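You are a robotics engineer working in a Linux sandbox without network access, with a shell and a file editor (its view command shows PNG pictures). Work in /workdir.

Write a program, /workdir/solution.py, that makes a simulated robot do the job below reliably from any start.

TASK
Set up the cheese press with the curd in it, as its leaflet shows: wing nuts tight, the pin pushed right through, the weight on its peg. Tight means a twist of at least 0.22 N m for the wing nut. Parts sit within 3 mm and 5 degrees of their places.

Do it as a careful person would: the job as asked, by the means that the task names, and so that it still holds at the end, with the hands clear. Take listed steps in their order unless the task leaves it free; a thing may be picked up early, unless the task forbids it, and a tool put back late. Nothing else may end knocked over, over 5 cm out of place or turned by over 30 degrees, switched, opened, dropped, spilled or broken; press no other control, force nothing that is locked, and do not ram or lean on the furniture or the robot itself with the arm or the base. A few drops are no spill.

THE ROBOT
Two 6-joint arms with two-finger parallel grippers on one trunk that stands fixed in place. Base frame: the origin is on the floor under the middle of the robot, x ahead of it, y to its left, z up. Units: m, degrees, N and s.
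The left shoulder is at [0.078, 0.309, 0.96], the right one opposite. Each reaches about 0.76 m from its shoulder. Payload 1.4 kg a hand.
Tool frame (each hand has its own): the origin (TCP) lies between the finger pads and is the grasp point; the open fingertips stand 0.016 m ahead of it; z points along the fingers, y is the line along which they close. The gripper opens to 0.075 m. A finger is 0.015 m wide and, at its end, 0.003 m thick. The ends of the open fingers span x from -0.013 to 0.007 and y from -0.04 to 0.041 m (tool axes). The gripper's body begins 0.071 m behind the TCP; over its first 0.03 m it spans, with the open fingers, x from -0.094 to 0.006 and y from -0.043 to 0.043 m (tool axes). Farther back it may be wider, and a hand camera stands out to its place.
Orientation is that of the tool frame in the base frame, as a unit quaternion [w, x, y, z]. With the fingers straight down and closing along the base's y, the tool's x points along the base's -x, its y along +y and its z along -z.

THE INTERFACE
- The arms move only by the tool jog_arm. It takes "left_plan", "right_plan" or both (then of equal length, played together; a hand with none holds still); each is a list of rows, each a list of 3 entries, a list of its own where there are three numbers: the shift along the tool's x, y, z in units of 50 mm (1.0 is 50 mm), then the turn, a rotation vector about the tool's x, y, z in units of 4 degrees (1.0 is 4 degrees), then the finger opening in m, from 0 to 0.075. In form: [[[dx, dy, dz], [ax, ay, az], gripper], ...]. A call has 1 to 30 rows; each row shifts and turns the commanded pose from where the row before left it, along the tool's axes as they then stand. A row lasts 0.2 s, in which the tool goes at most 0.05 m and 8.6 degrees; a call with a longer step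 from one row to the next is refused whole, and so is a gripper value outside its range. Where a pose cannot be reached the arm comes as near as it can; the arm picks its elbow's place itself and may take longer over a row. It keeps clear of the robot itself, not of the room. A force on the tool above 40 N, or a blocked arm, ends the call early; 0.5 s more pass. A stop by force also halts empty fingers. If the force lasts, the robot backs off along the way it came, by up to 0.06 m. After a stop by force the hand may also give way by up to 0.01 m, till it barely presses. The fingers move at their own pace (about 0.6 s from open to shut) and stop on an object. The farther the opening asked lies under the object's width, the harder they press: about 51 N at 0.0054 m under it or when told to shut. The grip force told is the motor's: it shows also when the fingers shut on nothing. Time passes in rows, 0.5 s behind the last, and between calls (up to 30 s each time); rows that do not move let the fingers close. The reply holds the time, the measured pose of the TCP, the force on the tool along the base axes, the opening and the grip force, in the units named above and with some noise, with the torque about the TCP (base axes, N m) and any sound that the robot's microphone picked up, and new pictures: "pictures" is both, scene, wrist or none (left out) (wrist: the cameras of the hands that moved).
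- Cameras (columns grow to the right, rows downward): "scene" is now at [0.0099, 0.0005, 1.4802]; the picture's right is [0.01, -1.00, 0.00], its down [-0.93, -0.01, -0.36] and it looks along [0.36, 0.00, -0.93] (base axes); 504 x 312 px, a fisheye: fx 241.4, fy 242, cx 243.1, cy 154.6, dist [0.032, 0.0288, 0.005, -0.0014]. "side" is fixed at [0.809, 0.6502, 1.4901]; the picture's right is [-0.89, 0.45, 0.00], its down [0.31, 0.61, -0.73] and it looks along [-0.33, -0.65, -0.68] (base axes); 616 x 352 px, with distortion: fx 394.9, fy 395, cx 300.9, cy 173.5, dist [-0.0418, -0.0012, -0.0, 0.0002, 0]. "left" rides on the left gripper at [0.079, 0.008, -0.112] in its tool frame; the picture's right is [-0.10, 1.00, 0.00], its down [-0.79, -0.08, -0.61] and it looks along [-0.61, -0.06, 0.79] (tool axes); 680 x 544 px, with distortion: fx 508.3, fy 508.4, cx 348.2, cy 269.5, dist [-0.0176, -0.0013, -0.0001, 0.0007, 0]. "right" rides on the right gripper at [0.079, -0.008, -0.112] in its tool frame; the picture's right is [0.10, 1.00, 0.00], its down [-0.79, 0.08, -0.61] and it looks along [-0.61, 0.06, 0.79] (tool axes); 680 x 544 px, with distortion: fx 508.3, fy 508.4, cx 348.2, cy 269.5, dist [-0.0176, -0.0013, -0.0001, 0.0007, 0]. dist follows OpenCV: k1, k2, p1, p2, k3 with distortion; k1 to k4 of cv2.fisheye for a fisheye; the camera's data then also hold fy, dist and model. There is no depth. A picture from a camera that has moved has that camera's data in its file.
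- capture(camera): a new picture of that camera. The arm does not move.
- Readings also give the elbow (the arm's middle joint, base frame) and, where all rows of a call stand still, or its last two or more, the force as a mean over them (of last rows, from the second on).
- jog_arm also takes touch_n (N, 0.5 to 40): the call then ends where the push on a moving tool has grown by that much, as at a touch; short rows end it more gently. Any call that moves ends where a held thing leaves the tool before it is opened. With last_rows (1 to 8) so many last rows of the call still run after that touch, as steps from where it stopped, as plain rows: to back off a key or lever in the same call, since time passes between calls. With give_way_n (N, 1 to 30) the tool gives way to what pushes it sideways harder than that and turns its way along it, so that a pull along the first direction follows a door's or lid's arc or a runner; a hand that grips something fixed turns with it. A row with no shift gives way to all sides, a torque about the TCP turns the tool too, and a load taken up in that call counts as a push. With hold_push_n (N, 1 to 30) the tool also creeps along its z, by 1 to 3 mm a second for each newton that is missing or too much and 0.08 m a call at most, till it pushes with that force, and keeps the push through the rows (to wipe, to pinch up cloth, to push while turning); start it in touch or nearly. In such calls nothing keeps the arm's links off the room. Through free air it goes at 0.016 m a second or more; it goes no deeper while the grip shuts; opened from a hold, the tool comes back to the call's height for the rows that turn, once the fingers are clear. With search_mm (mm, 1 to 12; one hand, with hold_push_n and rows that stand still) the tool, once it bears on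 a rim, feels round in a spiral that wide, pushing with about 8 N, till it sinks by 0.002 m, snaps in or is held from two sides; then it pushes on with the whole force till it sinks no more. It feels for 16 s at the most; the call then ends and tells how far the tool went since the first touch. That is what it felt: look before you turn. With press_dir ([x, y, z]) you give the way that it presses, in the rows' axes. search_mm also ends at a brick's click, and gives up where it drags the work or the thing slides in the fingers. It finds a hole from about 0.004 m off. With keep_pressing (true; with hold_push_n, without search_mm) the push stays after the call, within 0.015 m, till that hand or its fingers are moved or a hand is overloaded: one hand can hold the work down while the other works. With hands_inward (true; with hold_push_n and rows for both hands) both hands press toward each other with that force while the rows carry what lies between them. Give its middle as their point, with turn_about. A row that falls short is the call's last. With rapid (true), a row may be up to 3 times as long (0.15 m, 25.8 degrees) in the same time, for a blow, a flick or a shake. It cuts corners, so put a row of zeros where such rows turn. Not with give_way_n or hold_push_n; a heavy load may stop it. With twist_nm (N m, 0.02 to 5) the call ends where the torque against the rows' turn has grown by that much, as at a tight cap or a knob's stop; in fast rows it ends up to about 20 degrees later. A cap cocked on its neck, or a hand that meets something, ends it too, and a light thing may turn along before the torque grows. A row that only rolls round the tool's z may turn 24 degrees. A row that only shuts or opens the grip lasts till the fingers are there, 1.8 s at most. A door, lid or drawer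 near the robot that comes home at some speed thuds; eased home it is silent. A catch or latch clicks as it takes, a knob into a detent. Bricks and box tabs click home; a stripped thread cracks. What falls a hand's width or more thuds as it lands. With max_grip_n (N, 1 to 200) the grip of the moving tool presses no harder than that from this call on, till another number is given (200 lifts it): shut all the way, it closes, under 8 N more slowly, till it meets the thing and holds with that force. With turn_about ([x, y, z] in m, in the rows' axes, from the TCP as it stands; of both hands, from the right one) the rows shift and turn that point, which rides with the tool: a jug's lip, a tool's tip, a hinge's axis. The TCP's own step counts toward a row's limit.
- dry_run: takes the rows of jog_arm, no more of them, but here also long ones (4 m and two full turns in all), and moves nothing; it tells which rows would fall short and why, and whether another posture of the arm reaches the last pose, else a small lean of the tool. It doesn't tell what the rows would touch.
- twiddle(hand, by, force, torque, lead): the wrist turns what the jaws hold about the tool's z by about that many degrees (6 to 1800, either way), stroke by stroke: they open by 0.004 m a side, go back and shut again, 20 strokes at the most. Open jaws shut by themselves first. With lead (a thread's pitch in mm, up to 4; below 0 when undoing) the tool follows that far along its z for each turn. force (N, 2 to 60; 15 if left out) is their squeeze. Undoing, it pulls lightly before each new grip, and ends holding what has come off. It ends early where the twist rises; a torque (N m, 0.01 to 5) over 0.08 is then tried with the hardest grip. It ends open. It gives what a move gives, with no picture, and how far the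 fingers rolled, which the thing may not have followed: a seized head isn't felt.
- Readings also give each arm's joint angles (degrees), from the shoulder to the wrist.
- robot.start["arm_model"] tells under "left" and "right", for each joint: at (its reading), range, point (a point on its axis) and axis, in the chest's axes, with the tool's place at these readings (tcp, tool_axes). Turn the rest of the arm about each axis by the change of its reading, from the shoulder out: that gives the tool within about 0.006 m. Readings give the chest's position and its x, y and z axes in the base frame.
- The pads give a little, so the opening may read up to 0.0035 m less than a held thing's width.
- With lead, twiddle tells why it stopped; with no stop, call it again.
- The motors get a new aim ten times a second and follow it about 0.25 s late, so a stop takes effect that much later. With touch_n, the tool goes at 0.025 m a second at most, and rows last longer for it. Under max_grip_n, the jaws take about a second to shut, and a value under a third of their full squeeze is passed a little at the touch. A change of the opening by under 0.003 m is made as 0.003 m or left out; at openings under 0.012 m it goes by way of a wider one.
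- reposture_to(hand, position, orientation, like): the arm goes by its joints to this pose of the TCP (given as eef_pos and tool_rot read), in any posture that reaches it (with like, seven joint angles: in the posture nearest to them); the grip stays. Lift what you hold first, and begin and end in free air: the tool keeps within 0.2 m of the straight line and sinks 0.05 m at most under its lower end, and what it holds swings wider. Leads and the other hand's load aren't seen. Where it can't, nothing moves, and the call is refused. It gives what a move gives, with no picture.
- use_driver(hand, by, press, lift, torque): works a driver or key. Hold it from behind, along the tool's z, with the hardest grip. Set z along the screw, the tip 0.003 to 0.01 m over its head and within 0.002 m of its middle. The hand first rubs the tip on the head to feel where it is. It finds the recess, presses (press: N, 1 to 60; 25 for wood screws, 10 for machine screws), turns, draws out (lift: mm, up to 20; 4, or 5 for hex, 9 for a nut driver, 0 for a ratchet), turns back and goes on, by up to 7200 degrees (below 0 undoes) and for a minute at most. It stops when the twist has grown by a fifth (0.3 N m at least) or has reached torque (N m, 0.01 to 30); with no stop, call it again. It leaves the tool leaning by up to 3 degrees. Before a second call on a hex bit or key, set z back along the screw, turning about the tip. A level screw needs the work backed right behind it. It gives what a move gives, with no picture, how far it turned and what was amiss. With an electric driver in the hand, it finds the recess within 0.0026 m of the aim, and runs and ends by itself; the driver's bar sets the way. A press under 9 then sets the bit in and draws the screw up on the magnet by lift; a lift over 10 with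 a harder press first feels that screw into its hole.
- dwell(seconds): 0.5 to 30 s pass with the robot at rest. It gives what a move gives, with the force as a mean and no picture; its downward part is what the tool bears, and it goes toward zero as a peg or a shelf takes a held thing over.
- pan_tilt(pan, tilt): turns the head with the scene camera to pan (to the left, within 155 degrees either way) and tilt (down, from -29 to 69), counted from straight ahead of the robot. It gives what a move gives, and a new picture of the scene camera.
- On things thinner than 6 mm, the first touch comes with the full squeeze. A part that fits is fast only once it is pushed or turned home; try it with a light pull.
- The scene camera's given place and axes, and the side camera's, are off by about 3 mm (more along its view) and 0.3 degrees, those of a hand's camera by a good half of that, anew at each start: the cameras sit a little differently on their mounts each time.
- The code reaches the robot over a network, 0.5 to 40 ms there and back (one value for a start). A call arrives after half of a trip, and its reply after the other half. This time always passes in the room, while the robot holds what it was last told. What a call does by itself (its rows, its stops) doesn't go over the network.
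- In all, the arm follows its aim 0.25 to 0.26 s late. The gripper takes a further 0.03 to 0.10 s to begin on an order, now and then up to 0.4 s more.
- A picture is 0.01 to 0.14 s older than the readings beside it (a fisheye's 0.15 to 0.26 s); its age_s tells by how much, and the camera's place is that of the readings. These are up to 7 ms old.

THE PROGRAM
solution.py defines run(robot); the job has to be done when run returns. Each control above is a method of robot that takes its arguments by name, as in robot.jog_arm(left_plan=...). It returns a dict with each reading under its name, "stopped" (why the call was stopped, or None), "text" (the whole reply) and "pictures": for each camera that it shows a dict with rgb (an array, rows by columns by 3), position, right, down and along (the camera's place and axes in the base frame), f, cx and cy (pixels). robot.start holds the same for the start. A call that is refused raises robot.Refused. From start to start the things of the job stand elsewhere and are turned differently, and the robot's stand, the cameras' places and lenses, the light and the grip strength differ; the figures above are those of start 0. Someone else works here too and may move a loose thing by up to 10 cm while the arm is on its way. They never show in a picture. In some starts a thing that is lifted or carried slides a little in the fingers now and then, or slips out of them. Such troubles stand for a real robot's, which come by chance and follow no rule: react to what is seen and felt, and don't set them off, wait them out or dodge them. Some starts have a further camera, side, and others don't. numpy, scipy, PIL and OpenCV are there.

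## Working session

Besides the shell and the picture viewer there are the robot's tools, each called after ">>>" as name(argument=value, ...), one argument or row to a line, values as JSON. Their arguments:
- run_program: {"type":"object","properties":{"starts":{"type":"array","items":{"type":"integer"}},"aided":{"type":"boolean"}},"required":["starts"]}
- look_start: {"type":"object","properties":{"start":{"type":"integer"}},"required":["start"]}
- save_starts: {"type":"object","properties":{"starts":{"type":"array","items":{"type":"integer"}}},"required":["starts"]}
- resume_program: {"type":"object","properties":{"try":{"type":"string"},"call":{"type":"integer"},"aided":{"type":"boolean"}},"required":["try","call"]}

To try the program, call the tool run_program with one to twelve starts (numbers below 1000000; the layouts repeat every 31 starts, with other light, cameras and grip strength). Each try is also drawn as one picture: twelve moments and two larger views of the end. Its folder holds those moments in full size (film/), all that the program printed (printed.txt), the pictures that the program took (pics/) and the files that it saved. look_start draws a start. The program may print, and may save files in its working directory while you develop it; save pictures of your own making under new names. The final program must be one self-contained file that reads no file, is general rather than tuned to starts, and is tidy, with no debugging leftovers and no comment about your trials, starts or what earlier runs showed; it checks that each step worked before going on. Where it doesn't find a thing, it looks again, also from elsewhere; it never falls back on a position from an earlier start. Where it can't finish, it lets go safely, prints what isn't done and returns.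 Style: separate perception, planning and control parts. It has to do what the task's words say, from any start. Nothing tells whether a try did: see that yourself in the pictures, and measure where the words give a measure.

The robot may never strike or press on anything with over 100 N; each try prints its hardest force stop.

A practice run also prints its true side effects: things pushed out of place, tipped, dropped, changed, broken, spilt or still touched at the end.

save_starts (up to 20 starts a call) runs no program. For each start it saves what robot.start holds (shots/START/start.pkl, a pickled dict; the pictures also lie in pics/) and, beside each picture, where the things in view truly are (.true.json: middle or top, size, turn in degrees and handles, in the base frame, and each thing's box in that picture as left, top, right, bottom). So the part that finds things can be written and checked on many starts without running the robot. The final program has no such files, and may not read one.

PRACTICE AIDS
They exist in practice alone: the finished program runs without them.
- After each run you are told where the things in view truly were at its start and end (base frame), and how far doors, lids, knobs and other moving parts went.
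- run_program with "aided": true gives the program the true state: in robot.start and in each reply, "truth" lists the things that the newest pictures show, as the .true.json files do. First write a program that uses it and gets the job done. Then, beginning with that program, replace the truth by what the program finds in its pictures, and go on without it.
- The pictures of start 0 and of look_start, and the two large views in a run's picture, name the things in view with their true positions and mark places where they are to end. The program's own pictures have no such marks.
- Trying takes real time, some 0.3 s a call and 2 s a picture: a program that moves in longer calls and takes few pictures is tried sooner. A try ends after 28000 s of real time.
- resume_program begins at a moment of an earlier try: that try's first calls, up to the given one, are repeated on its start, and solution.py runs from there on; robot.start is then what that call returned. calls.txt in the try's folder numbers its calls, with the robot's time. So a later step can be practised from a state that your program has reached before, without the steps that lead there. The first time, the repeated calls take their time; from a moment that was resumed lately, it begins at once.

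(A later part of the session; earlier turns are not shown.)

```bash
cd /workdir; cat tmp/dry.txt | cut -c1-120 | awk '/^---/{printf "%s%s ", $2, $8; next} {print}' | uniq -c | head -30; echo; ls runs/051_start62 | grep -v "^v[0-9]\|^ck_" | head; for d in runs/051*; do echo "$d"; grep -h '!!\|NO VIEW' $d/log.txt | cut -c1-150; grep NOTE $d/log.txt | grep -v "torque" | cut -c1-140 | head -4; done
```

```text
      1 0:13 1:13 !! While tightening the nut: the nut does not get tight <>.
      1 2:13 3:13 4:13 5:13 6:13 7:13 8:13 9:13 11:13 12:13 14:13 15:13 16:13 18:13 19:13 20:13 !! While fitting the lever: no hand can take the lever <fetch>plan>.
      2 !! While fitting the lever: no hand can take the lever <fetch>plan>.
      1 21:10 26:13 27:13 !! While fitting the lever: no hand can take the lever <fetch>plan>.
      2 !! While fitting the lever: no hand can take the lever <fetch>plan>.
      1 28:10 !! While fitting the lever: no hand can take the lever <fetch>plan>.
      2 !! While fitting the lever: no hand can take the lever <fetch>plan>.
      1 29:10 30:13 

calls.txt
film
film.png
log.txt
pics
printed.txt
solution.py
runs/051_start62
runs/051_start64
3323 !! While fitting the weight: the weight does not sit well <leave>.
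3403 !! While fitting the weight: the weight does not sit well <leave>.
runs/051_start67
379 !! While fitting the curd: the curd does not sit well <leave>.
650 !! While fitting the curd: the curd is not to be seen <fetch>find>.
924 !! While fitting the curd: the curd is not to be seen <fetch>find>.
114   NOTE jog_arm the left forearm leant on something, up to 5 N
runs/051_start72
2554 !! While fitting the lever: the lever cannot be put down as it is held <fetch>put_down>.
runs/051_start75
2752 !! While fitting the pin: a move was stopped: stopped in row 14 (right hand): the held thing left the tool; the commanded pose is now the measure
2931 !! While fitting the pin: the pin is not to be seen <fetch>find>.
3138 !! While fitting the pin: the pin is not to be seen <fetch>find>.
2738   NOTE jog_arm stopped in row 14 (right hand): the held thing left the tool
runs/051_start79
2757 !! While fitting the pin: the pin does not go right through <insert_pin>.
3004 !! While fitting the pin: the pin is not to be seen <fetch>find>.
3171 !! While fitting the pin: the pin is not to be seen <fetch>find>.
2769   NOTE jog_arm stopped in row 6 (right hand): the held thing left the tool
runs/051_start84
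402 !! While fitting the curd: a move was stopped: stopped in row 9 (left hand): the held thing left the tool; the commanded pose is now the measured 
549 !! While fitting the curd: no hand can take the curd <fetch>plan>.
800 !! While fitting the curd: the curd is not to be seen <fetch>find>.
112   NOTE jog_arm stopped in row 14 (right hand): the held thing left the tool
397   NOTE jog_arm stopped in row 9 (left hand): the held thing left the tool
runs/051_start85
runs/051_start86
1220 !! While fitting the nut: the right arm does not reach <insert>enter>stroke>reaching>.
runs/051_start87
2372 !! While fitting the lever: the lever does not go into its place <insert>.
1588   NOTE jog_arm stopped in row 15 (right hand): the held thing left the tool [0.15, -0.05, -0.1]
```

View /workdir/runs/051_start86/film.png

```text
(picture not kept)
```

```bash
cd /workdir && for d in runs/051*; do echo -n "$(stat -c %y $d/v001.pkl | cut -c12-16)-$(stat -c %y $d/log.txt | cut -c12-16) cpu$(grep '== CK' $d/log.txt | tail -1 | awk '{print $NF}') "; done; echo; grep -h "== CK" runs/051_start62/log.txt | awk '{printf "%s:%s ", $4, $1}'; echo; ./lg 051_start67 100 116; echo; W=120 ./lg 051_start67 345 380; echo; W=120 ./lg 051_start84 350 403
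```

```text
03:11-04:46 cpu865 03:11-05:24 cpu1028 03:11-03:29 cpu83 03:11-04:43 cpu849 03:11-04:49 cpu491 03:11-05:04 cpu534 03:11-03:27 cpu96 03:10-04:53 cpu776 03:10-04:30 cpu649 03:11-05:00 cpu889 
1parts:91 2base:92 3reach:128 4dish:205 5mould:278 6curd:343 7follower:408 8pillar:495 9pillar:592 10bridge:670 11nut:768 12nut:1479 13nut:1567 14nut:2017 15plunger:2097 16lever:2270 17pin:2819 18weight:2906 19clear:2913 
101 v1 catch base 0.70 moved [1.2 -0.2 0.]
103 v2 catch base 0.76 moved [-0. 0.2 -0.]
106 v3 catch base 0.74 moved [0.6 -0.3 0.]
109 v4 catch base 0.69 moved [-0.5 0.3 0.]
111 v5 catch base 0.75 moved [-0.2 0. -0.]
111 reach True miss [0.4 1.1 -1.4]
114 grip left gap 7.6 force 18.2
114 NOTE jog_arm the left forearm leant on something, up to 5 N

346 grip left gap 45.9 force 7.5
348 v43 catch curd 0.55 moved [0.9 0.5 -0.5]
351 v44 catch curd 0.58 moved [-0.7 0.5 0.4]
356 v45 catch base 0.73 moved [2.1 2.9 -1.7]
356 v46 curd fit 0.52/0.55 lift 61.4/49 aside [0.1 1. 0.] tilt 2.2 inhand [-0.8 0. 0.2][-0.8 1.6 0.8] base [-0.1 -1.1 -0
360 v47 curd fit 0.50/0.55 lift 69.0/49 aside [1.3 0.5 0.] tilt 1.5 inhand [-0.9 -0.1 0.3][-1.4 1.8 -0.9] base [-0.4 -1.
365 v48 curd fit 0.53/0.54 lift 64.9/49 aside [-0.1 -0.6 0.] tilt 2.1 inhand [-0.7 -0.2 0.3][-1.3 1.3 0.6] base [-0.2 -1
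369 v49 catch curd 0.45 moved [-0. 0. -0.]
369 v50 curd fit 0.47/0.34 lift 31.0/49 aside [1.2 0.3 0.] tilt 1.6 inhand [-0.4 0.5 0.1][0.1 1.3 -0.1] base [-0.5 -1.4 
379 v51 catch curd 0.70 moved [-0.2 -3.6 -0.9]
379 confirm curd False fit 0.70 local [415.9 5.7 772.5]
379 !! While fitting the curd: the curd does not sit well <leave>.

354 confirm mould True fit 0.66 local [0.5 -0.9 3.8]
356 == CK 5mould call 199 cpu 96
370 v46 curd fit 0.82/0.65 moved [0. 0. 0.]
370 inspect curd True at [403.3 309.1 770.6] yaw -0.1 tilt 2.4
370 plan curd left pinch 0 cost 4.5 tilt 28
374 v47 catch curd 0.79 moved [0.4 0.4 -1.1]
377 v48 catch curd 0.76 moved [0.8 0.8 -0.6]
379 v49 catch curd 0.78 moved [-0.2 -0.2 0.3]
382 v50 catch curd 0.73 moved [1.6 0.1 -0.7]
382 reach True miss [1.4 -0.5 0.]
385 grip left gap 47.3 force 3.5
387 v51 catch curd 0.65 moved [-2.4 -2. -8.2]
392 v52 catch curd 0.57 moved [-2.5 2.2 -0.]
397 v53 curd fit 0.57/0.34 lift 67.8/49 aside [-4.1 -7.5 0.] tilt 2.0 inhand [1.3 -0.5 0.6][-1.4 3.4 -1.5] base [-2.7 3.
397 NOTE jog_arm stopped in row 9 (left hand): the held thing left the tool
```

```bash
cd /workdir; for d in runs/051*; do awk '/plan curd/{f=1} f&&/grip/{print; getline; print; exit}' $d/log.txt | tr -s ' ' | tr '\n' ' '; grep "confirm curd" $d/log.txt | tr -s ' '| head -1 | tr '\n' ' '; grep -B3 "confirm curd" $d/log.txt | grep -o "lift [0-9.]*/49 aside \[[^]]*\] tilt [0-9.]*" | tail -1 | tr -s ' '; done; W=140 ./lg 051_start67 90 101;  W=140 ./lg 051_start84 403 820 | head -20; S=390 python dev/hv.py 051_start67 5:w 051_start84 50:w 51:w 52:w 53:w 051_start67 51
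```

```text
305 grip left gap 47.7 force 3.9 307 v37 catch curd 0.65 moved [ 1.2 -0.4 0.4] 341 confirm curd True fit 0.64 local [0.5 2.6 2.8] lift 28.6/49 aside [0.8 0.7 0. ] tilt 2.6
275 grip left gap 47.2 force 4.7 278 v37 catch curd 0.58 moved [ 1.2 0.1 -1.3] 306 confirm curd True fit 0.53 local [-1.3 -0.5 2.1] lift 26.2/49 aside [-0.2 0.8 0. ] tilt 0.6
346 grip left gap 45.9 force 7.5 348 v43 catch curd 0.55 moved [ 0.9 0.5 -0.5] 379 confirm curd False fit 0.70 local [415.9 5.7 772.5] lift 31.0/49 aside [1.2 0.3 0. ] tilt 1.6
380 grip left gap 47.7 force 3.2 382 v54 catch curd 0.46 moved [-0.6 -0.7 -0.1] 434 confirm curd True fit 0.69 local [0.7 1.3 2.7] lift 27.7/49 aside [ 0.5 -0.2 0. ] tilt 2.2
348 grip left gap 47.4 force 4.4 350 v39 catch curd 0.51 moved [ 0.9 -1.1 0.4] 389 confirm curd True fit 0.53 local [-2.1 -0. 2.7] lift 29.0/49 aside [-0.9 1. 0. ] tilt 1.7
286 grip left gap 47.3 force 3.3 288 v33 catch curd 0.60 moved [1.6 0.5 3. ] 322 confirm curd True fit 0.66 local [-2.5 -0.1 2.4] lift 29.6/49 aside [-0.5 0.2 0. ] tilt 1.3
385 grip left gap 47.3 force 3.5 387 v51 catch curd 0.65 moved [-2.4 -2. -8.2] 350 grip right gap 47.6 force 3.3 352 v43 catch curd 0.53 moved [-2. -0.4 0.3] 391 confirm curd True fit 0.70 local [-2.7 -1.8 2.7] lift 30.3/49 aside [-1.4 -0.2 0. ] tilt 0.5
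279 grip left gap 45.5 force 5.7 281 v33 catch curd 0.51 moved [ 1.1 -1. -0.4] 314 confirm curd True fit 0.66 local [ 0.6 -1.4 2.6] lift 26.2/49 aside [ 0.4 -0.6 0. ] tilt 0.4
326 grip left gap 45.9 force 5.5 328 v38 catch curd 0.50 moved [-0.1 1.3 0.5] 375 confirm curd True fit 0.70 local [-2.1 2.3 2.8] lift 30.1/49 aside [-0.4 -0.1 0. ] tilt 3.1
94 == CK 1parts call 40 cpu 44
95 == CK 2base call 41 cpu 44
95 drag left rod -124 way [-150. 0. -0.] cost 8.1 z 60 from [506.3 -21.6] -122.8 to [418.9 -42.5] -91.9
101 v1 catch base 0.70 moved [1.2 -0.2 0.]
405 v54 catch curd 0.18 moved [0.9 0.2 -1.8]
419 v55 base fit 0.67/0.68 moved [1. 0.5 0.]
419 inspect base True at [440.4 -112. 817.5] yaw -2.3 tilt 0.0
474 review lever [637 -257 769] 0.87, bridge [508 -468 781] 0.86, follower [330 164 763] 0.80, pillar [383 385 796] 0.80, weight [403 -459 7
534 review lever [636 -256 769] 0.81, bridge [507 -468 781] 0.87, follower [330 164 763] 0.81, pillar [382 385 796] 0.86, weight [403 -460 7
549 v56 curd fit 0.13/0.32 moved [-0.2 -0.2 0.3]
549 inspect curd True at [786.1 112.2 774.5] yaw -16.9 tilt 65.4
549 !! While fitting the curd: no hand can take the curd <fetch>plan>.
591 v57 base fit 0.66/0.64 moved [0.2 -0.2 -0.]
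591 inspect base True at [439.7 -112.1 817.4] yaw -2.3 tilt 0.2
609 inspect curd False at [786.1 112.2 774.5] yaw -16.9 tilt 65.4
624 inspect curd False at [786.1 112.2 774.5] yaw -16.9 tilt 65.4
671 review lever [636 -257 769] 0.90, bridge [507 -468 780] 0.86, follower [329 164 763] 0.79, pillar [381 385 796] 0.85, weight [402 -459 7
692 inspect curd False at [802.7 52.8 760.] yaw 0.4 tilt 0.0
702 inspect curd False at [802.7 52.8 760.] yaw 0.4 tilt 0.0
749 review lever [636 -256 769] 0.85, bridge [507 -468 780] 0.85, follower [329 164 763] 0.75, pillar [381 385 796] 0.88, weight [402 -459 7
800 review lever [636 -256 769] 0.87, bridge [507 -468 781] 0.85, follower [328 164 763] 0.77, pillar [380 385 796] 0.84, weight [402 -459 7
800 !! While fitting the curd: the curd is not to be seen <fetch>find>.
814 v58 base fit 0.73/0.65 moved [0.2 1.5 0.]
814 inspect base True at [439.1 -112. 817.4] yaw -2.2 tilt 0.2
```

View /workdir/tmp/a.png

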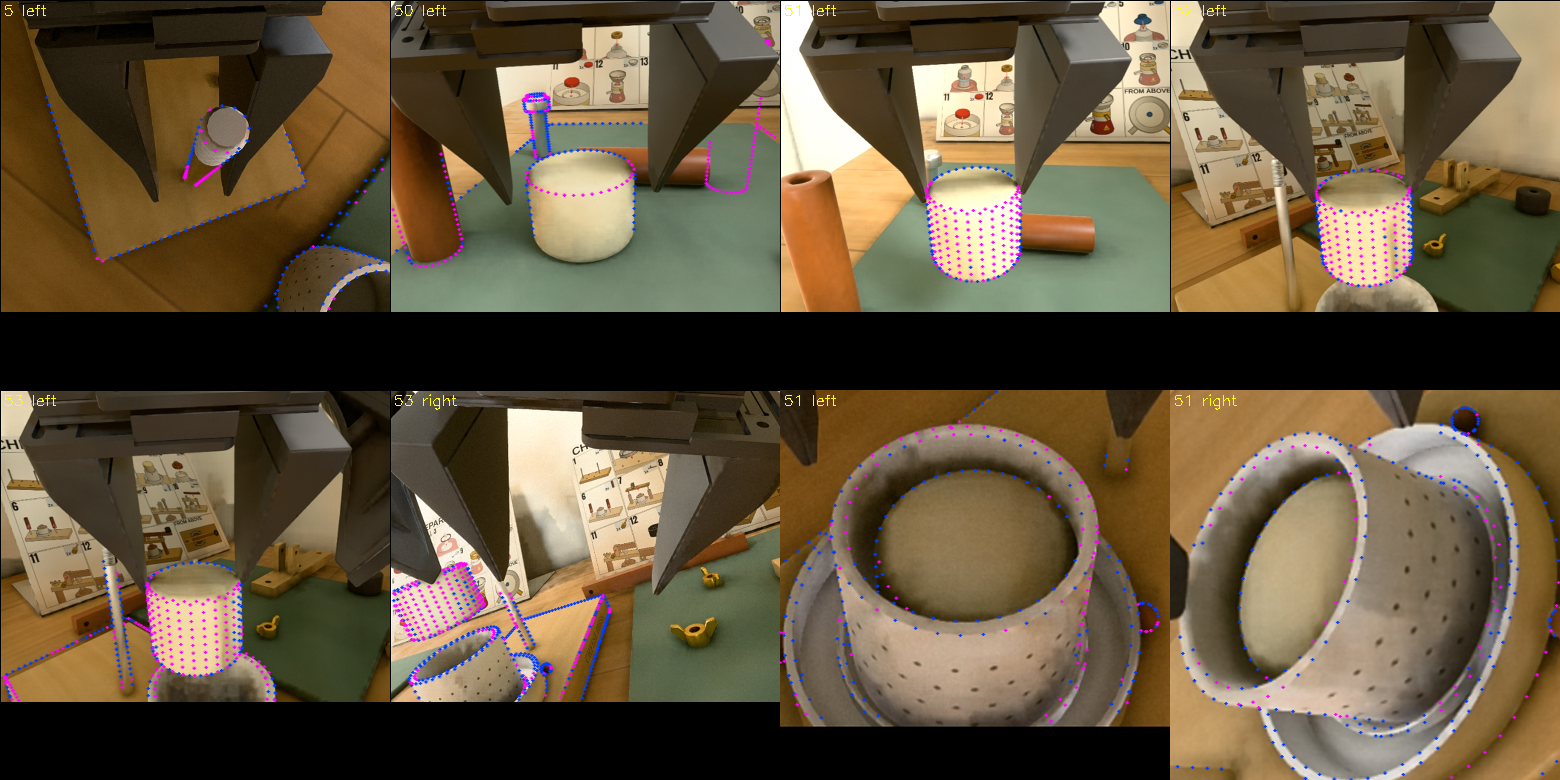

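```bash
cd /workdir && sed -n 150,274p src/52_moves.py; for k in dish mould follower; do echo $k; for d in runs/051*; do grep -B3 "confirm $k" $d/log.txt | grep -oE "lift [-0-9.]*/[0-9]* aside \[[^]]*\] tilt [0-9.]*|local.*" | tail -2 | tr -s ' ' | tr '\n' ' '; echo; done | sed -E 's/ ?0\. ?\]/]/; s/lift|aside|tilt//g'; done
```

```text
def place_costs(space, goals, holds, width, stroke):
    """A table by hold and by goal; the part comes in over the stroke."""
    tools = goals @ holds[:, None]
    stations = np.stack([tools, shift(stroke) @ tools, tools @ shift(-Z * 0.035)], axis=2)
    return tool_costs(space, stations, min(WIDE_OPEN, width + 0.01))


class Goal:
    """The poses in which a part may be put down, what each costs, and the stroke that leads there."""

    def __init__(self, poses, stroke, costs=0, exact=False):
        self.poses, self.stroke, self.costs, self.exact = poses, stroke, costs, exact

    def table(self, space, holds, width):
        return place_costs(space, self.poses, holds, width, self.stroke) + self.costs


class Levelling:
    """The takes with which a hand can hold the lever while the other one pushes the pin."""

    def __init__(self, scene, postures, hand):
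        lever, = scene.all("lever")
        space = Space(scene, hand, postures, [lever], scene.press())
        self.chain, self.pusher, self.takes = space.chain, space.other[0], []
        for pinch in LEVELLING_PINCHES:
            tools = pinch.takes[pinch.clear_of(lever.shape)]
            costs = pinch.cost + pick_costs(space, lever.pose()[None], tools, pinch.opening)[:, 0]
            self.takes += [Take(cost, hand, pinch, tool) for cost, tool in zip(costs, tools) if cost < np.inf]
        self.joints = self.chain.solve(lever.pose() @ np.reshape([take.take for take in self.takes], (-1, 4, 4)))

    def table(self, pushing):
        """Costs by posture of the arm that pushes and by take."""
        apart = self.pusher.apart(pushing, self.chain, self.joints)
        return [take.cost for take in self.takes] + np.interp(apart, [0.035, 0.045, 0.08], [100, 4, 0])

    def best(self, pushing):
        if not self.takes:
            raise Trouble("no hand can hold the lever")
        return self.takes[np.argmin(self.table(pushing[None])[0])]


class PinGoal(Goal):
    """There has to be room to twist the pin, and for the other hand to hold the lever."""

    def __init__(self, *args, **options):
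        super().__init__(*args, **options)
        self.levellings = {}

    def table(self, space, holds, width):
        costs, helper = super().table(space, holds, width), other_than(space.limb.hand)
        costs = np.max([np.roll(costs, turns, axis=1) for turns in (-1, 0, 1)], axis=0)
        if helper not in self.levellings:
            self.levellings[helper] = Levelling(space.scene, space.postures, helper)
        rows, columns = np.nonzero(costs < np.inf)
        pushing = space.chain.solve(shift(self.stroke / 2) @ self.poses[columns] @ holds[rows])
        costs[rows, columns] += self.levellings[helper].table(pushing).min(axis=1, initial=100) / 2
        return costs


def goal_of(seat, host_pose):
    way = spin(host_pose, seat.way)
    poses = shift(way * seat.drops[:, None])[:, None] @ host_pose @ seat.pose @ seat.turns
    return (PinGoal if seat.kind == "pin" else Goal)(poses.reshape(-1, 4, 4), way * (seat.depth + 0.015 - seat.drops[0]),
                                                     np.repeat(seat.drops / 0.008, len(seat.turns)), exact=True)


class Docking:
    """A held part on its way into its seat; its lift is how far it still has to go."""

    def __init__(self, space, thing, host, seat, width):
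        self.thing, self.host, self.seat, self.trim = thing, host, seat, np.zeros(3)
        goal = goal_of(seat, host.pose())
        costs = goal.table(space, inverse(thing.local())[None], width)[0]
        if costs.min() == np.inf:
            raise Trouble(f"the {thing.kind} does not reach its place as it is held")
        drop, turned = divmod(np.argmin(costs), len(seat.turns))
        self.home, self.drop, self.eyes = seat.pose @ seat.turns[turned], seat.drops[drop], [thing.parent]

    def way(self):
        """The direction out of the seat."""
        return spin(self.host.pose(), self.seat.way)

    def pose(self, lift):
        return self.host.pose() @ shift(self.seat.way * lift) @ self.home

    def tool(self, lift):
        return self.pose(lift) @ inverse(self.thing.local())

    def offsets(self, postures):
        """How far each focus is from its place: along the way, and to the side."""
        pose = inverse(self.host.pose()) @ self.thing.pose(postures)
        offsets = carry(pose, self.seat.foci) - carry(self.home, self.seat.foci)
        lifts = offsets @ self.seat.way
        return lifts, offsets - np.outer(lifts, self.seat.way)

    def errors(self, postures):
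        """The part's lift, how far it is off to the side, and its tilt."""
        lifts, aside = self.offsets(postures)
        tilt = angle_between(self.thing.pose(postures)[:3, 2], self.pose(0)[:3, 2])
        return lifts.mean(), norm(aside / self.seat.slack).max(), tilt

    def missed(self, postures, rng):
        """The part has not gone in: the next stroke is aimed against the miss, and a little elsewhere."""
        miss = self.offsets(postures)[1].mean(axis=0).clip(-2 * MM, 2 * MM)
        self.trim = self.trim / 2 + spin(self.host.pose(), np.cross(self.seat.way, rng.normal(0, 0.3 * MM, 3)) - miss / 3)

    def settle(self, postures):
        """The part is let go: it stays about where it is held, but straight and down on its seat."""
        aside = self.offsets(postures)[1].mean(axis=0)
        self.thing.assume(self.seat.tipping @ shift(aside / 2) @ self.home, self.seat.spread, self.host,
                          self.seat.foci.mean(axis=0))

    def sights(self, others):
        """Places just off the part and off the others, where they are about to meet."""
        bodies = [[(self.thing.shape, self.pose(self.seat.depth))], [(t.shape, t.pose()) for t in others]]
        found = []
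        for own, facing in (bodies, bodies[::-1]):
            points = np.vstack([carry(pose, shape.skin[:, 0] + 0.003 * shape.skin[:, 1]) for shape, pose in own])
            foci = carry(self.pose(self.seat.depth), self.seat.foci)
            gaps = np.min([shape.distance(carry(inverse(pose), points)) for shape, pose in facing], axis=0)
            found.append(points[np.argsort(gaps + 0.3 * norm(points[:, None] - foci).min(axis=1))[:80:2]])
        return np.vstack(found)


dish
 1.2/7  [ 0.3 -0.1]  0.6 local [-35.2 -0.1 27.9] 
 -0.0/7  [-0.9 0.2]  0.0 local [-36.2 0.8 27.8] 
 0.6/7  [-0.8 -0.5]  0.8 local [-37. -0.4 28.2] 
 1.0/7  [ 0.7 -1.]  0.3 local [-35.5 -1.1 28.3] 
 0.2/7  [-0.5 -1.2]  0.4 local [-36.8 -0.9 28.1] 
 0.4/7  [0.3 0.2]  1.1 local [-36. 0. 27.9] 
 1.0/7  [ 0. -0.9]  0.6 local [-35.8 -0.8 28.3] 
 0.5/7  [ 0.6 -1.3]  0.1 local [-34.6 -1.1 27.9] 
 0.7/7  [-0.9 1.1]  0.5 local [-36.9 1. 28.2] 
 0.4/7  [-1.4 0.6]  0.4 local [-37.3 0.4 27.9] 
mould
 1.0/4  [-0.2 -0.5]  0.5 local [-1.1 -0. 4. ] 
 0.5/4  [-0.3 -0.3]  0.2 local [-0.6 0.1 3.8] 
 0.4/4  [ 0.2 -1.1]  0.3 local [ 0.5 -0.9 4.2] 
 0.7/4  [ 0.7 -0.9]  0.3 local [ 0.6 -0.6 4.3] 
 0.4/4  [-0.5 0.2]  0.2 local [-0.8 0.4 3.9] 
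 0.5/4  [0. 0.4]  0.3 local [0.1 0.6 4. ] 
 -0.0/4  [ 0.5 -1.1]  0.6 local [ 0.5 -0.9 3.8] 
 -0.3/4  [-0.4 0.9]  0.8 local [-0.5 0.6 3.6] 
 -0.0/4  [ 0.4 -0.3]  0.0 local [ 0.4 -0.3 3.9] 
 0.6/4  [ 0.1 -0.6]  0.1 local [-0. -0.7 4. ] 
follower
 0.3/9  [-0.2 -0.4]  1.3 local [ 0.1 -0.5 43.1] 
 -0.2/9  [-0.7 -0.7]  0.4 local [-0.8 -0.8 43. ] 

 -0.4/9  [-0.6 0.4]  2.3 local [-0.3 0.2 42.8] 
 -0.5/9  [ 0.1 -0.2]  1.1 local [-0.1 -0.6 42.9] 
 -0.2/9  [0.3 0.8]  1.1 local [ 0.1 0.7 42.9] 

 0.1/9  [ 0.9 -0.3]  0.1 local [ 1. -0.3 43.2] 
 -0.2/9  [0.1 0.1]  0.4 local [ 0.2 0.5 43. ] 
 1.5/9  [-0.6 -0.3]  1.8 local [-0.7 -0.2 42.7] 
```

```bash
cd /workdir && cat > pl <<'EOF'
#!/usr/bin/env python3
"""compact log: pl RUN FROM TO"""
import sys, re, glob
out = []
for l in open(sorted(glob.glob(f'/workdir/runs/{sys.argv[1]}*'))[-1] + '/log.txt'):
    w = l.split()
    if not float(sys.argv[2]) <= float(w[0]) <= float(sys.argv[3]) or w[1] in ('stroke', 'settle') or 'torque' in l: continue
    if m := re.search(r'(v\d+) \w+ fit \S+ lift (\S+)/\d+ aside \[(.*?)\] tilt (\S+)', l):
        a = [float(x) for x in m[3].split()]; out.append(f'{m[1]}:{m[2]}/{sum(x * x for x in a) ** .5:.1f}/{float(m[4]):.0f}')
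    elif m := re.search(r'(v\d+) catch (\w+) (\S+) moved \[(.*?)\]', l):
        d = sum(float(x) ** 2 for x in m[4].split()) ** .5
        if d > 2 or float(m[3]) < 0.4: out.append(f'({m[1]} {m[2]} {m[3]} {d:.0f}mm)')
    elif w[1] == 'scrub': out.append('S')
    else: out.append('[' + ' '.join(w)[:90] + ']')
print(' '.join(out))
EOF
chmod +x pl; for s in 62 64 72 75 79 85 86 87; do grep -h "== CK" runs/051_start$s/log.txt | awk '{printf "%s:%s ", $4, $1}' | cut -d' ' -f10-; done; ./pl 051_start75 2400 2770; ./pl 051_start79 2150 2790
```

```text
10bridge:670 11nut:768 12nut:1479 13nut:1567 14nut:2017 15plunger:2097 16lever:2270 17pin:2819 18weight:2906 19clear:2913 
10bridge:689 11nut:765 12nut:1201 13nut:1318 14nut:2091 15plunger:2161 16lever:2402 17pin:3211 18weight:3531 19clear:3539 
10bridge:910 11nut:996 12nut:1808 13nut:1944 14nut:2428 15plunger:2511 16lever:2784 17pin:3153 18weight:3234 19clear:3242 
10bridge:754 11nut:839 12nut:1253 13nut:1357 14nut:2082 15plunger:2168 16lever:2340 
10bridge:645 11nut:738 12nut:1188 13nut:1329 14nut:2081 15plunger:2161 16lever:2258 
10bridge:704 11nut:786 12nut:1218 13nut:1292 14nut:1966 15plunger:2042 16lever:2200 17pin:2867 18weight:2945 19clear:2952 
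10bridge:629 11nut:764 12nut:1167 13nut:1350 14nut:1972 15plunger:2047 16lever:2170 17pin:2483 18weight:2631 19clear:2639 
10bridge:801 11nut:907 12nut:1636 13nut:1711 14nut:2140 15plunger:2215 16lever:2532 17pin:2988 18weight:3084 19clear:3092 
v385:43.1/1.3/1 v386:44.2/0.5/1 v387:36.2/0.9/1 v389:32.1/1.0/1 (v390 pin 0.39 0mm) v391:29.4/0.3/1 [2456 level left pinch 9 cost 1.6 with gap 1.6] [2467 reach True miss [-1.3 -0.5 0.1]] [2471 grip left gap 7.0 force 7.6] [2471 v395 lever fit 0.71 moved [-0.1 -0.4 0. ]] (v396 pin 0.22 0mm) (v397 pin 0.40 4mm) v398:27.3/0.4/2 v400:27.1/0.4/2 (v401 pin 0.34 0mm) v402:26.4/0.2/1 v404:26.1/0.7/1 (v405 pin 0.39 0mm) v406:23.5/1.0/1 (v407 pin 0.38 0mm) v408:21.4/0.7/2 (v409 pin 0.33 0mm) v410:19.4/0.4/0 (v411 pin 0.28 0mm) v412:18.2/0.8/1 (v413 pin 0.31 0mm) v414:15.5/0.2/1 (v415 pin 0.31 0mm) v416:13.9/0.5/1 (v417 pin 0.27 0mm) v418:11.5/0.2/1 (v419 pin 0.28 0mm) v420:9.2/1.6/1 (v421 pin 0.30 0mm) v422:6.6/1.9/1 (v423 pin 0.35 1mm) v424:5.3/2.2/1 (v425 pin 0.30 0mm) v426:4.1/2.0/0 [2738 NOTE jog_arm stopped in row 14 (right hand): the held thing left the tool] [2752 !! While fitting the pin: a move was stopped: stopped in row 14 (right hand): the hel] (v427 pin 0.06 1mm) [2770 v428 base fit 0.74/0.71 moved [-0.1 -0.6 0. ]] [2770 inspect base True at [407.3 41. 817.5] yaw 23.8 tilt 0.0]
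v364:1.1/0.8/1 [2158 confirm plunger True fit 0.64 local [ 0.5 -0.1 -18.3]] [2161 == CK 15plunger call 1092 cpu 508] [2172 v365 lever fit 0.84/0.83 moved [ 0.2 0.2 -0.2]] [2172 inspect lever True at [ 588.1 -384.8 768.8] yaw 66.8 tilt 0.6] [2172 plan lever right pinch 0 cost 6.2 tilt 30] (v367 lever 0.79 9mm) [2193 reach True miss [-0.8 0.5 0.4]] [2196 grip right gap 13.3 force 36.9] (v373 lever 0.64 4mm) (v374 lever 0.66 7mm) v375:34.9/1.5/0 v376:35.1/1.8/7 v377:29.5/0.8/2 v378:21.8/2.7/0 v379:32.8/1.2/2 v380:28.9/0.4/2 v381:21.4/1.1/1 v382:18.4/1.9/1 v383:16.6/1.2/0 v384:1.5/0.4/1 v385:0.2/1.3/0 [2256 confirm lever True fit 0.71 local [68.7 1.6 36.6]] [2258 == CK 16lever call 1158 cpu 534] [2270 v386 pin fit 0.67/0.60 moved [-0.1 -0.2 0. ]] [2270 inspect pin True at [ 293.1 -317.1 758.1] yaw -178.5 tilt 90.0] [2270 plan pin right pinch 2 cost 9.8 tilt 0] [2285 reach True miss [-0.5 0.7 1.2]] [2288 grip right gap 17.7 force 15.8] (v391 pin 0.74 2mm) (v392 pin 0.66 3mm) v393:50.7/1.5/0 v394:47.8/1.4/1 v395:43.6/0.4/1 v396:35.0/0.5/0 v397:29.6/1.1/1 v398:27.8/0.1/2 [2349 level left pinch 0 cost 3.1 with gap 3.1] [2363 reach True miss [ 0.9 -0.1 -1.2]] [2367 grip left gap 6.8 force 36.6] [2367 v403 lever fit 0.68 moved [-0.9 0.2 0.8]] v404:27.4/0.3/0 v405:23.1/0.2/1 v406:23.3/0.6/1 v407:23.4/0.6/1 v408:20.2/0.3/1 v409:15.9/0.8/1 v410:12.1/0.7/1 v411:7.9/0.3/1 v412:3.8/0.9/1 (v413 pin 0.25 2mm) v414:3.8/4.4/1 [2517 level left pinch 0 cost 3.1 with gap 5.1] [2531 reach True miss [-0.7 1.3 -1.7]] [2534 grip left gap 6.5 force 39.1] [2534 v419 lever fit 0.71 moved [-0.3 -0.3 -0.8]] (v420 pin 0.27 0mm) v421:3.3/5.1/1 (v422 pin 0.26 0mm) v423:3.6/5.2/1 (v424 pin 0.26 0mm) v425:3.2/4.8/1 [2593 level left pinch 0 cost 3.0 with gap 5.4] [2607 reach True miss [-1.2 0.8 -2. ]] [2611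 grip left gap 6.5 force 42.5] [2611 v430 lever fit 0.66 moved [-0.1 -0.2 -0.9]] (v431 pin 0.31 0mm) v432:3.5/4.9/0 (v433 pin 0.28 0mm) v434:2.6/4.8/1 (v435 pin 0.27 0mm) v436:2.4/5.0/1 [2663 level left pinch 0 cost 3.0 with gap 5.6] (v442 lever 0.76 3mm) [2701 reach True miss [ 2.1 -0.3 -2.3]] [2704 grip left gap 6.8 force 29.9] [2704 v447 lever fit 0.72 moved [0. 0.3 0.7]] (v448 pin 0.32 1mm) v449:3.1/5.3/0 (v450 pin 0.31 0mm) v451:3.2/4.7/0 (v452 pin 0.28 1mm) v453:2.3/5.9/0 [2757 !! While fitting the pin: the pin does not go right through <insert_pin>.] (v454 pin 0.33 2mm) (v455 pin 0.36 0mm) v456:1.7/6.0/0 [2769 NOTE jog_arm stopped in row 6 (right hand): the held thing left the tool] [2787 inspect base False at [395.7 66.5 817.7] yaw 1.1 tilt 0.2]
```

```bash
cd /workdir && S=390 AT=0,0,0 python dev/hv.py 051_start79 412:45 414:45 051_start75 418:45 426:45; grep -n '"pin"' src/10_parts.py; grep -n '"bridge"' -A4 src/10_parts.py | head -12
```

```text
48:    "pin": Shape([Hull([(9.3 * np.cos(a), 9.3 * np.sin(a), z) for a in np.arange(6) * 60 * DEG for z in (0, 18)],
56:          "weight": 1, "pin": 1, "nut": 2, "holder": 1, "plunger": 1}
64:         "pin": [Y, Z], "weight": [-Z, X], "board": [-Z], "base": [-Z], "holder": [-Z]}
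75:    count = 24 if kind in ROUND else {"pin": 6, "holder": 4, "nut": 2, "board": 2}.get(kind, 1)
38:    "bridge": Shape([box(both(104), both(19), (0, 16), "pale")]
39-                    + [box((PIVOT[0] - 11, PIVOT[0] + 11), (7.6 * s, 15.5 * s), (16, 61), "pale") for s in (1, -1)],
40-                    [Tube(d, 0, 16, at=(x, 0, 0)) for x, d in ((-ROD_SPAN, 9), (0, 14.8), (ROD_SPAN, 9))]
41-                    + [Tube(6.4, *ends, at=(PIVOT[0], 0, PIVOT[1]), axis=Y) for ends in ((-15.5, -7.6), (7.6, 15.5))]),
42-    "nut": Shape([Tube(16.9, 0, 11, "brass", bore=8.4), wing(1), wing(-1)], step=2),
--
55:COUNTS = {"base": 1, "dish": 1, "mould": 1, "curd": 1, "lever": 1, "bridge": 1, "follower": 1, "pillar": 2,
56-          "weight": 1, "pin": 1, "nut": 2, "holder": 1, "plunger": 1}
57-FLAT = ("board", "base", "holder")
58-ROUND = ("dish", "mould", "curd", "follower", "pillar", "plunger", "weight")
59-EITHER_END = ("curd", "pillar", "weight")
--
```

View /workdir/tmp/a.png

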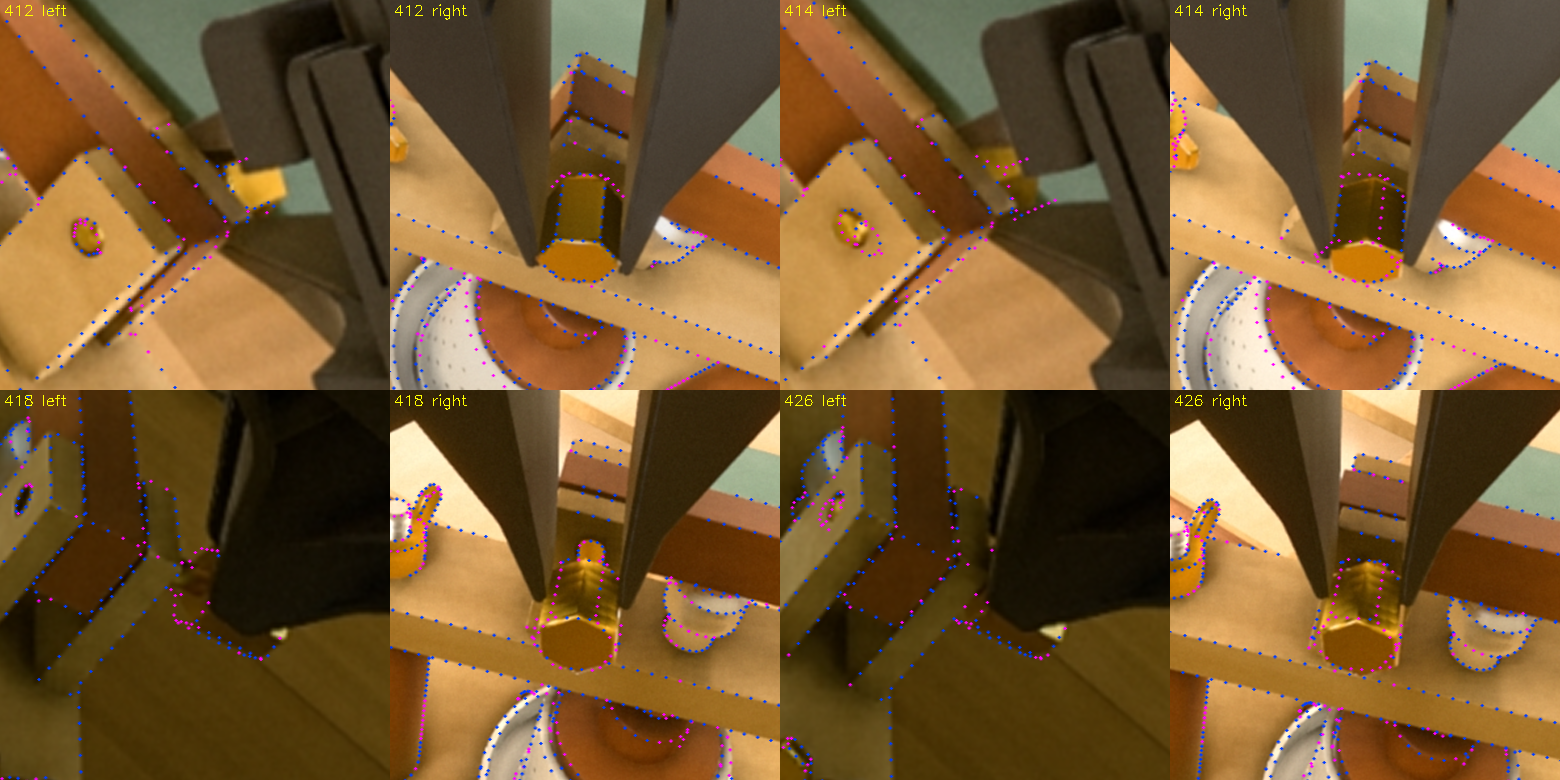

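```bash
cd /workdir && ./pl 051_start64 3240 3540 | cut -c1-2300; echo; ./pl 051_start87 2255 2375 | cut -c1-900; echo; for s in 62 64 72 85 86 87; do grep -B9 "screw True" runs/051_start$s/log.txt | grep -E "NOTE|wind|screw True" | sed -E 's/.*stopped in row ([0-9]+).*(\[.*\])/row\1 \2/; s/^[0-9]+ +//; s/angle [0-9]+//; s/read//' | tr '\n' ' ' | tr -s ' '; echo; done; grep -h NOTE runs/051_start62/log.txt | head -1; grep -h "catch base" runs/051_start{62,64}/log.txt | wc -l
```

```text
[3264 reach True miss [-0.4 -3.1 -0.5]] [3266 grip right gap 43.3 force 42.7] v542:33.3/35.7/3 v543:22.3/28.6/3 v545:17.9/25.0/2 v546:19.2/12.3/2 v547:16.4/6.7/1 v548:17.6/1.7/1 S (v549 base 0.81 5mm) v550:14.7/1.9/0 v551:13.5/0.8/2 v552:7.1/0.9/0 v553:0.2/1.1/1 (v554 weight 0.79 8mm) [3323 confirm weight False fit 0.79 local [535.9 95.5 912.4]] [3323 !! While fitting the weight: the weight does not sit well <leave>.] [3335 v555 base fit 0.61/0.69 moved [-0.9 0.9 0. ]] [3335 inspect base True at [404.2 75.7 817. ] yaw 10.8 tilt 0.4] [3352 v556 weight fit 0.65/0.62 moved [-1. 0.9 2.4]] [3352 inspect weight True at [533. 96.9 929.1] yaw 39.2 tilt 3.0] [3352 plan weight left pinch 0 cost 0.7 tilt 27] (v557 weight 0.67 3mm) [3361 reach True miss [1.6 0.4 0.7]] [3364 grip left gap 43.7 force 41.7] v562:30.2/5.3/0 v563:24.2/2.5/2 v564:22.9/0.4/1 S v565:12.7/0.4/0 v566:6.9/0.6/0 v567:0.7/0.1/1 (v568 weight 0.73 4mm) [3403 confirm weight False fit 0.73 local [532.8 98.5 915.5]] [3403 !! While fitting the weight: the weight does not sit well <leave>.] [3417 v569 base fit 0.65/0.72 moved [-2.4 -3.2 0. ]] [3417 inspect base True at [403.9 76.5 817.5] yaw 10.8 tilt 0.0] [3431 v570 weight fit 0.73/0.20 moved [0.1 0.3 0.2]] [3431 inspect weight True at [532.2 97.6 926.8] yaw 159.1 tilt 2.8] [3431 plan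 weight left pinch 0 cost 0.6 tilt 27] [3442 reach True miss [-0.4 -0.1 1.3]] [3444 grip left gap 43.7 force 41.8] v577:27.5/3.3/0 v578:22.0/1.1/1 v579:21.9/2.0/1 v580:24.2/1.3/1 v581:22.9/1.2/1 S v582:12.4/1.1/0 v583:9.1/0.9/0 v584:4.0/0.5/0 v585:3.5/0.5/0 v586:26.7/2.3/2 v587:22.1/0.5/1 S v588:14.4/1.4/1 v589:9.2/0.5/1 v590:0.3/0.8/0 (v591 weight 0.68 3mm) [3528 confirm weight True fit 0.32 local [95.1 -2.1 21.8]] [3531 == CK 18weight call 1788 cpu 1028] [3539 == CK 19clear call 1791 cpu 1028] [3539 END 19 of 19 mishaps 2]

v400:29.0/1.8/2 v401:29.0/1.2/2 v402:28.1/0.2/2 v403:22.2/1.4/1 v404:33.9/2.5/1 v405:27.5/0.5/2 v406:21.8/2.4/1 v407:32.8/2.3/2 v408:28.0/1.7/3 v409:21.8/1.7/2 v410:34.0/0.7/3 v411:29.0/0.4/3 v412:21.9/2.2/1 v413:34.4/2.0/3 v414:28.3/2.1/1 v415:21.6/2.8/1 v416:32.2/1.8/4 v417:30.2/0.9/2 v418:22.0/1.5/2 v419:32.7/0.6/4 v420:28.2/0.8/1 v421:21.7/2.6/1 v422:34.3/1.4/4 v423:28.5/2.1/1 v424:29.3/1.1/1 v425:21.8/2.2/1 [2372 !! While fitting the lever: the lever does not go into its place <insert>.] (v426 lever 0.83 5mm)

row17 [-0.03, 0.04, 0.09] wind True 0.08 q6 -40.5 row23 [-0.08, 0.04, 0.26] wind True 0.23 q6 -55.5 screw True gap -1.94 row9 [-0.12, -0.16, 0.13] wind True 0.09 q6 -51.9 row5 [0.07, -0.01, 0.16] wind True 0.15 q6 -53.0 screw True gap -0.29 
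row20 [0.0, -0.01, 0.01] wind True 0.01 q6 -29.1 row18 [0.23, 0.3, 0.09] wind True 0.12 q6 -38.5 screw True gap -0.18 row16 [-0.09, -0.02, 0.03] wind True 0.05 q6 22.1 row5 [0.24, -0.2, 0.1] wind True 0.09 q6 22.1 screw True gap -0.03 
row19 [-0.01, 0.02, 0.0] wind True 0.08 q6 -41.3 row18 [-0.03, -0.15, 0.11] wind True 0.12 q6 -52.8 screw True gap -0.31 row12 [-0.08, -0.14, -0.01] wind True 0.06 q6 -74.2 row8 [-0.07, 0.04, 0.1] wind True 0.08 q6 -71.2 screw True gap 0.24 
row12 [-0.07, -0.03, -0.06] wind True 0.05 q6 -75.9 row7 [0.03, 0.01, 0.07] wind True 0.06 q6 -74.9 screw True gap -0.04 row18 [0.0, -0.11, 0.15] wind True 0.14 q6 -22.3 row6 [0.16, -0.03, 0.11] wind True 0.08 q6 -22.3 screw True gap 0.06 
row7 [0.02, 0.09, 0.06] wind True 0.14 q6 -90.5 row6 [-0.01, 0.11, 0.14] wind True 0.1 q6 -90.7 screw True gap -0.19 row14 [-0.11, -0.17, 0.04] wind True 0.08 q6 22.3 row9 [0.08, -0.28, 0.03] wind True 0.03 q6 19.4 screw True gap -0.06 
row15 [0.01, -0.01, 0.03] wind True 0.07 q6 -43.3 row8 [0.33, 0.18, 0.12] wind True 0.1 q6 -40.8 screw True gap -0.63 row26 [-0.15, -0.02, 0.09] wind True 0.12 q6 -10.0 row5 [0.14, 0.02, 0.04] wind True 0.06 q6 -10.7 screw True gap 0.52 
1454   NOTE jog_arm stopped in row 17 (left hand): the torque grew by the amount asked [-0.03, 0.04, 0.09]
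87
```

```bash
cd /workdir && sed -n 1,75p src/50_space.py; sed -n '/^FINGER/,$p' src/10_parts.py | head -40
```

```text
# ======================================================================================
# Planning
# ======================================================================================

GRAZE = -0.005


class Space:
    """The room as one arm has to keep clear of it.

    The table and the things that are seen from close by may be come nearer to: gaps to them count
    threefold. The other arm may be given further postures that it is going to take.
    """

    FAR = 0.04
    TRAVEL = np.array([0.5, 0.5, 0.4, 0.25, 0.2, 0.13])

    def __init__(self, scene, hand, postures, without=(), close=(), later=()):
        self.scene, self.limb, self.nearer = scene, postures[hand].limb, 3 if close else 1
        self.chain, self.postures = self.limb.chain, postures
        other = postures[other_than(hand)]
        self.other = other.limb.chain, np.array([other.joints(), *later])
        self.bodies = [(t.shape, t.pose(postures), self.nearer if t in close or t.kind in FLAT else 1)
                       for t in scene.things if t.parent != hand and t not in without]

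    def distance(self, points):
        """How far the points are from everything, up to FAR."""
        flat = points.reshape(-1, 3)
        gaps = np.minimum(self.scene.room_distance(flat, self.nearer), self.FAR)
        low, high = flat.min(axis=0) - self.FAR, flat.max(axis=0) + self.FAR
        for shape, pose, factor in self.bodies:
            corners, far = carry(pose, shape.corners), self.FAR / factor
            first, last = corners.min(axis=0), corners.max(axis=0)
            if np.all(first < high) and np.all(last > low):
                near = np.flatnonzero(np.all((flat > first - far) & (flat < last + far), axis=1))
                gaps[near] = np.minimum(gaps[near], factor * shape.distance(carry(inverse(pose), flat[near])))
        return gaps.reshape(points.shape[:-1])

    def arm_room(self, joints):
        """Room round the forearm and wrist; the other arm is given a wide berth."""
        centres, radii = self.chain.balls(joints)
        apart = self.chain.apart(joints, *self.other).min(axis=1) - 0.03
        gaps, low = self.scene.room_distance(centres), centres[..., 2] < TABLE_TOP + 0.32
        for shape, pose, _ in self.bodies:
            near = low & (norm(centres - carry(pose, shape.middle)) < shape.reach + 0.1)
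            if near.any():
                gaps[near] = np.minimum(gaps[near], shape.distance(carry(inverse(pose), centres[near])) + GRAZE)
        return np.minimum(apart, np.min(gaps - radii, axis=-1))

    def rod_room(self, tools):
        """Room between the palm and the rods, which are thin enough to pass between its probes."""
        rods = grid(RODS, [0], np.linspace(DECK, ROD_TOP - 4, 12)) * MM
        return np.min([factor * (PALM.distance(carry(inverse(tools) @ pose, rods)).min(axis=-1) - 0.004)
                       for shape, pose, factor in self.bodies if shape is SHAPES["base"]] + [np.ones(len(tools))], 0)

    def room(self, joints, probes):
        """The least gap at each posture; probes are points of the hand and its load in the tool frame."""
        gaps = [np.zeros(0)]
        for batch in np.array_split(joints, 1 + len(joints) * len(probes) // 60000) if len(joints) else ():
            tools = self.chain.tool(batch)
            gaps.append(np.min([self.distance(carry(tools, probes)).min(axis=-1), self.rod_room(tools),
                                self.arm_room(batch)], axis=0))
        return np.concatenate(gaps)

    def retreats(self, joints):
        """Postures with the hand drawn back, higher up and nearer to the shoulder."""
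        tool = self.chain.tool(joints)
        inward = unit((self.chain.foot - tool[:3, 3]) * [1, 1, 0])
        tools = [shift(Z * up + inward * back) @ turn(np.cross(Z, inward) * swing * DEG, tool[:3, 3]) @ tool
                 for up, back, swing in ((0.05, 0, 0), (0.1, 0.03, 0), (0.1, 0, 20), (0.17, 0.06, 15), (0.24, 0.08, 30))]
        tools += [shift(Z * up) @ tool @ shift(-Z * back) for up, back in ((0, 0.05), (0, 0.09), (0.05, 0.08))]
        found = np.vstack([self.chain.solve(np.array(tools)), np.r_[joints[0], np.array([15, 75, 55, 90]) * DEG, joints[5]]])
        return found[self.chain.spare(found) > 2 * DEG]

FINGERTIP = 0.016


def finger(side):
    """A finger whose pad lies in the plane y = 0."""
    cuts = ((16, -3, 0, 2.5), (-14, -31, 0.5, 6.5), (-58, -80, 2.5, 24.6))
    rings = [grid((back, 7.5), (side * inner, side * outer), [z]) for z, back, inner, outer in cuts]
    return Shape([Hull(np.vstack(pair)) for pair in zip(rings, rings[1:])], step=5)


FINGERS = {side: finger(side) for side in (1, -1)}
PALM = Shape([box((-95, 7), both(43), (-86, -58)), Tube(58, -185, -86, at=(-44, 0, 0)),
              box((-15, 70), both(12), (-116, -104)), box((61, 97), both(26), (-128, -91))], step=8)
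TRUNK = [box((-80, 165), both(420), (790, 872)), box((-110, 130), both(130), (0, 790)), Tube(90, 872, 1500, at=(-40, 0, 0))]
HAND_BALLS = MM * np.array([(0, 0, 0, 22), (-20, 0, -35, 42), *grid((-72, -18), both(20), [-72], [36]),
                            (-44, 0, -115, 38), (-44, 0, -160, 38), (30, 0, -110, 22), (79, 0, -110, 36)])


def hand_bodies(tool, gap):
    return [(PALM, tool)] + [(FINGERS[side], tool @ shift(Y * side * gap / 2)) for side in FINGERS]


def tool_axes(yaw, pitch, lean=0):
    """Fingers down, then leaned to the left, swung ahead by pitch and turned about the vertical."""
    yaw, pitch, lean = (np.asarray(angle, float)[..., None] for angle in (yaw, pitch, lean))
    return rotation(yaw * Z) @ rotation(-pitch * Y) @ rotation(lean * X) @ np.diag([-1.0, 1, -1])
```

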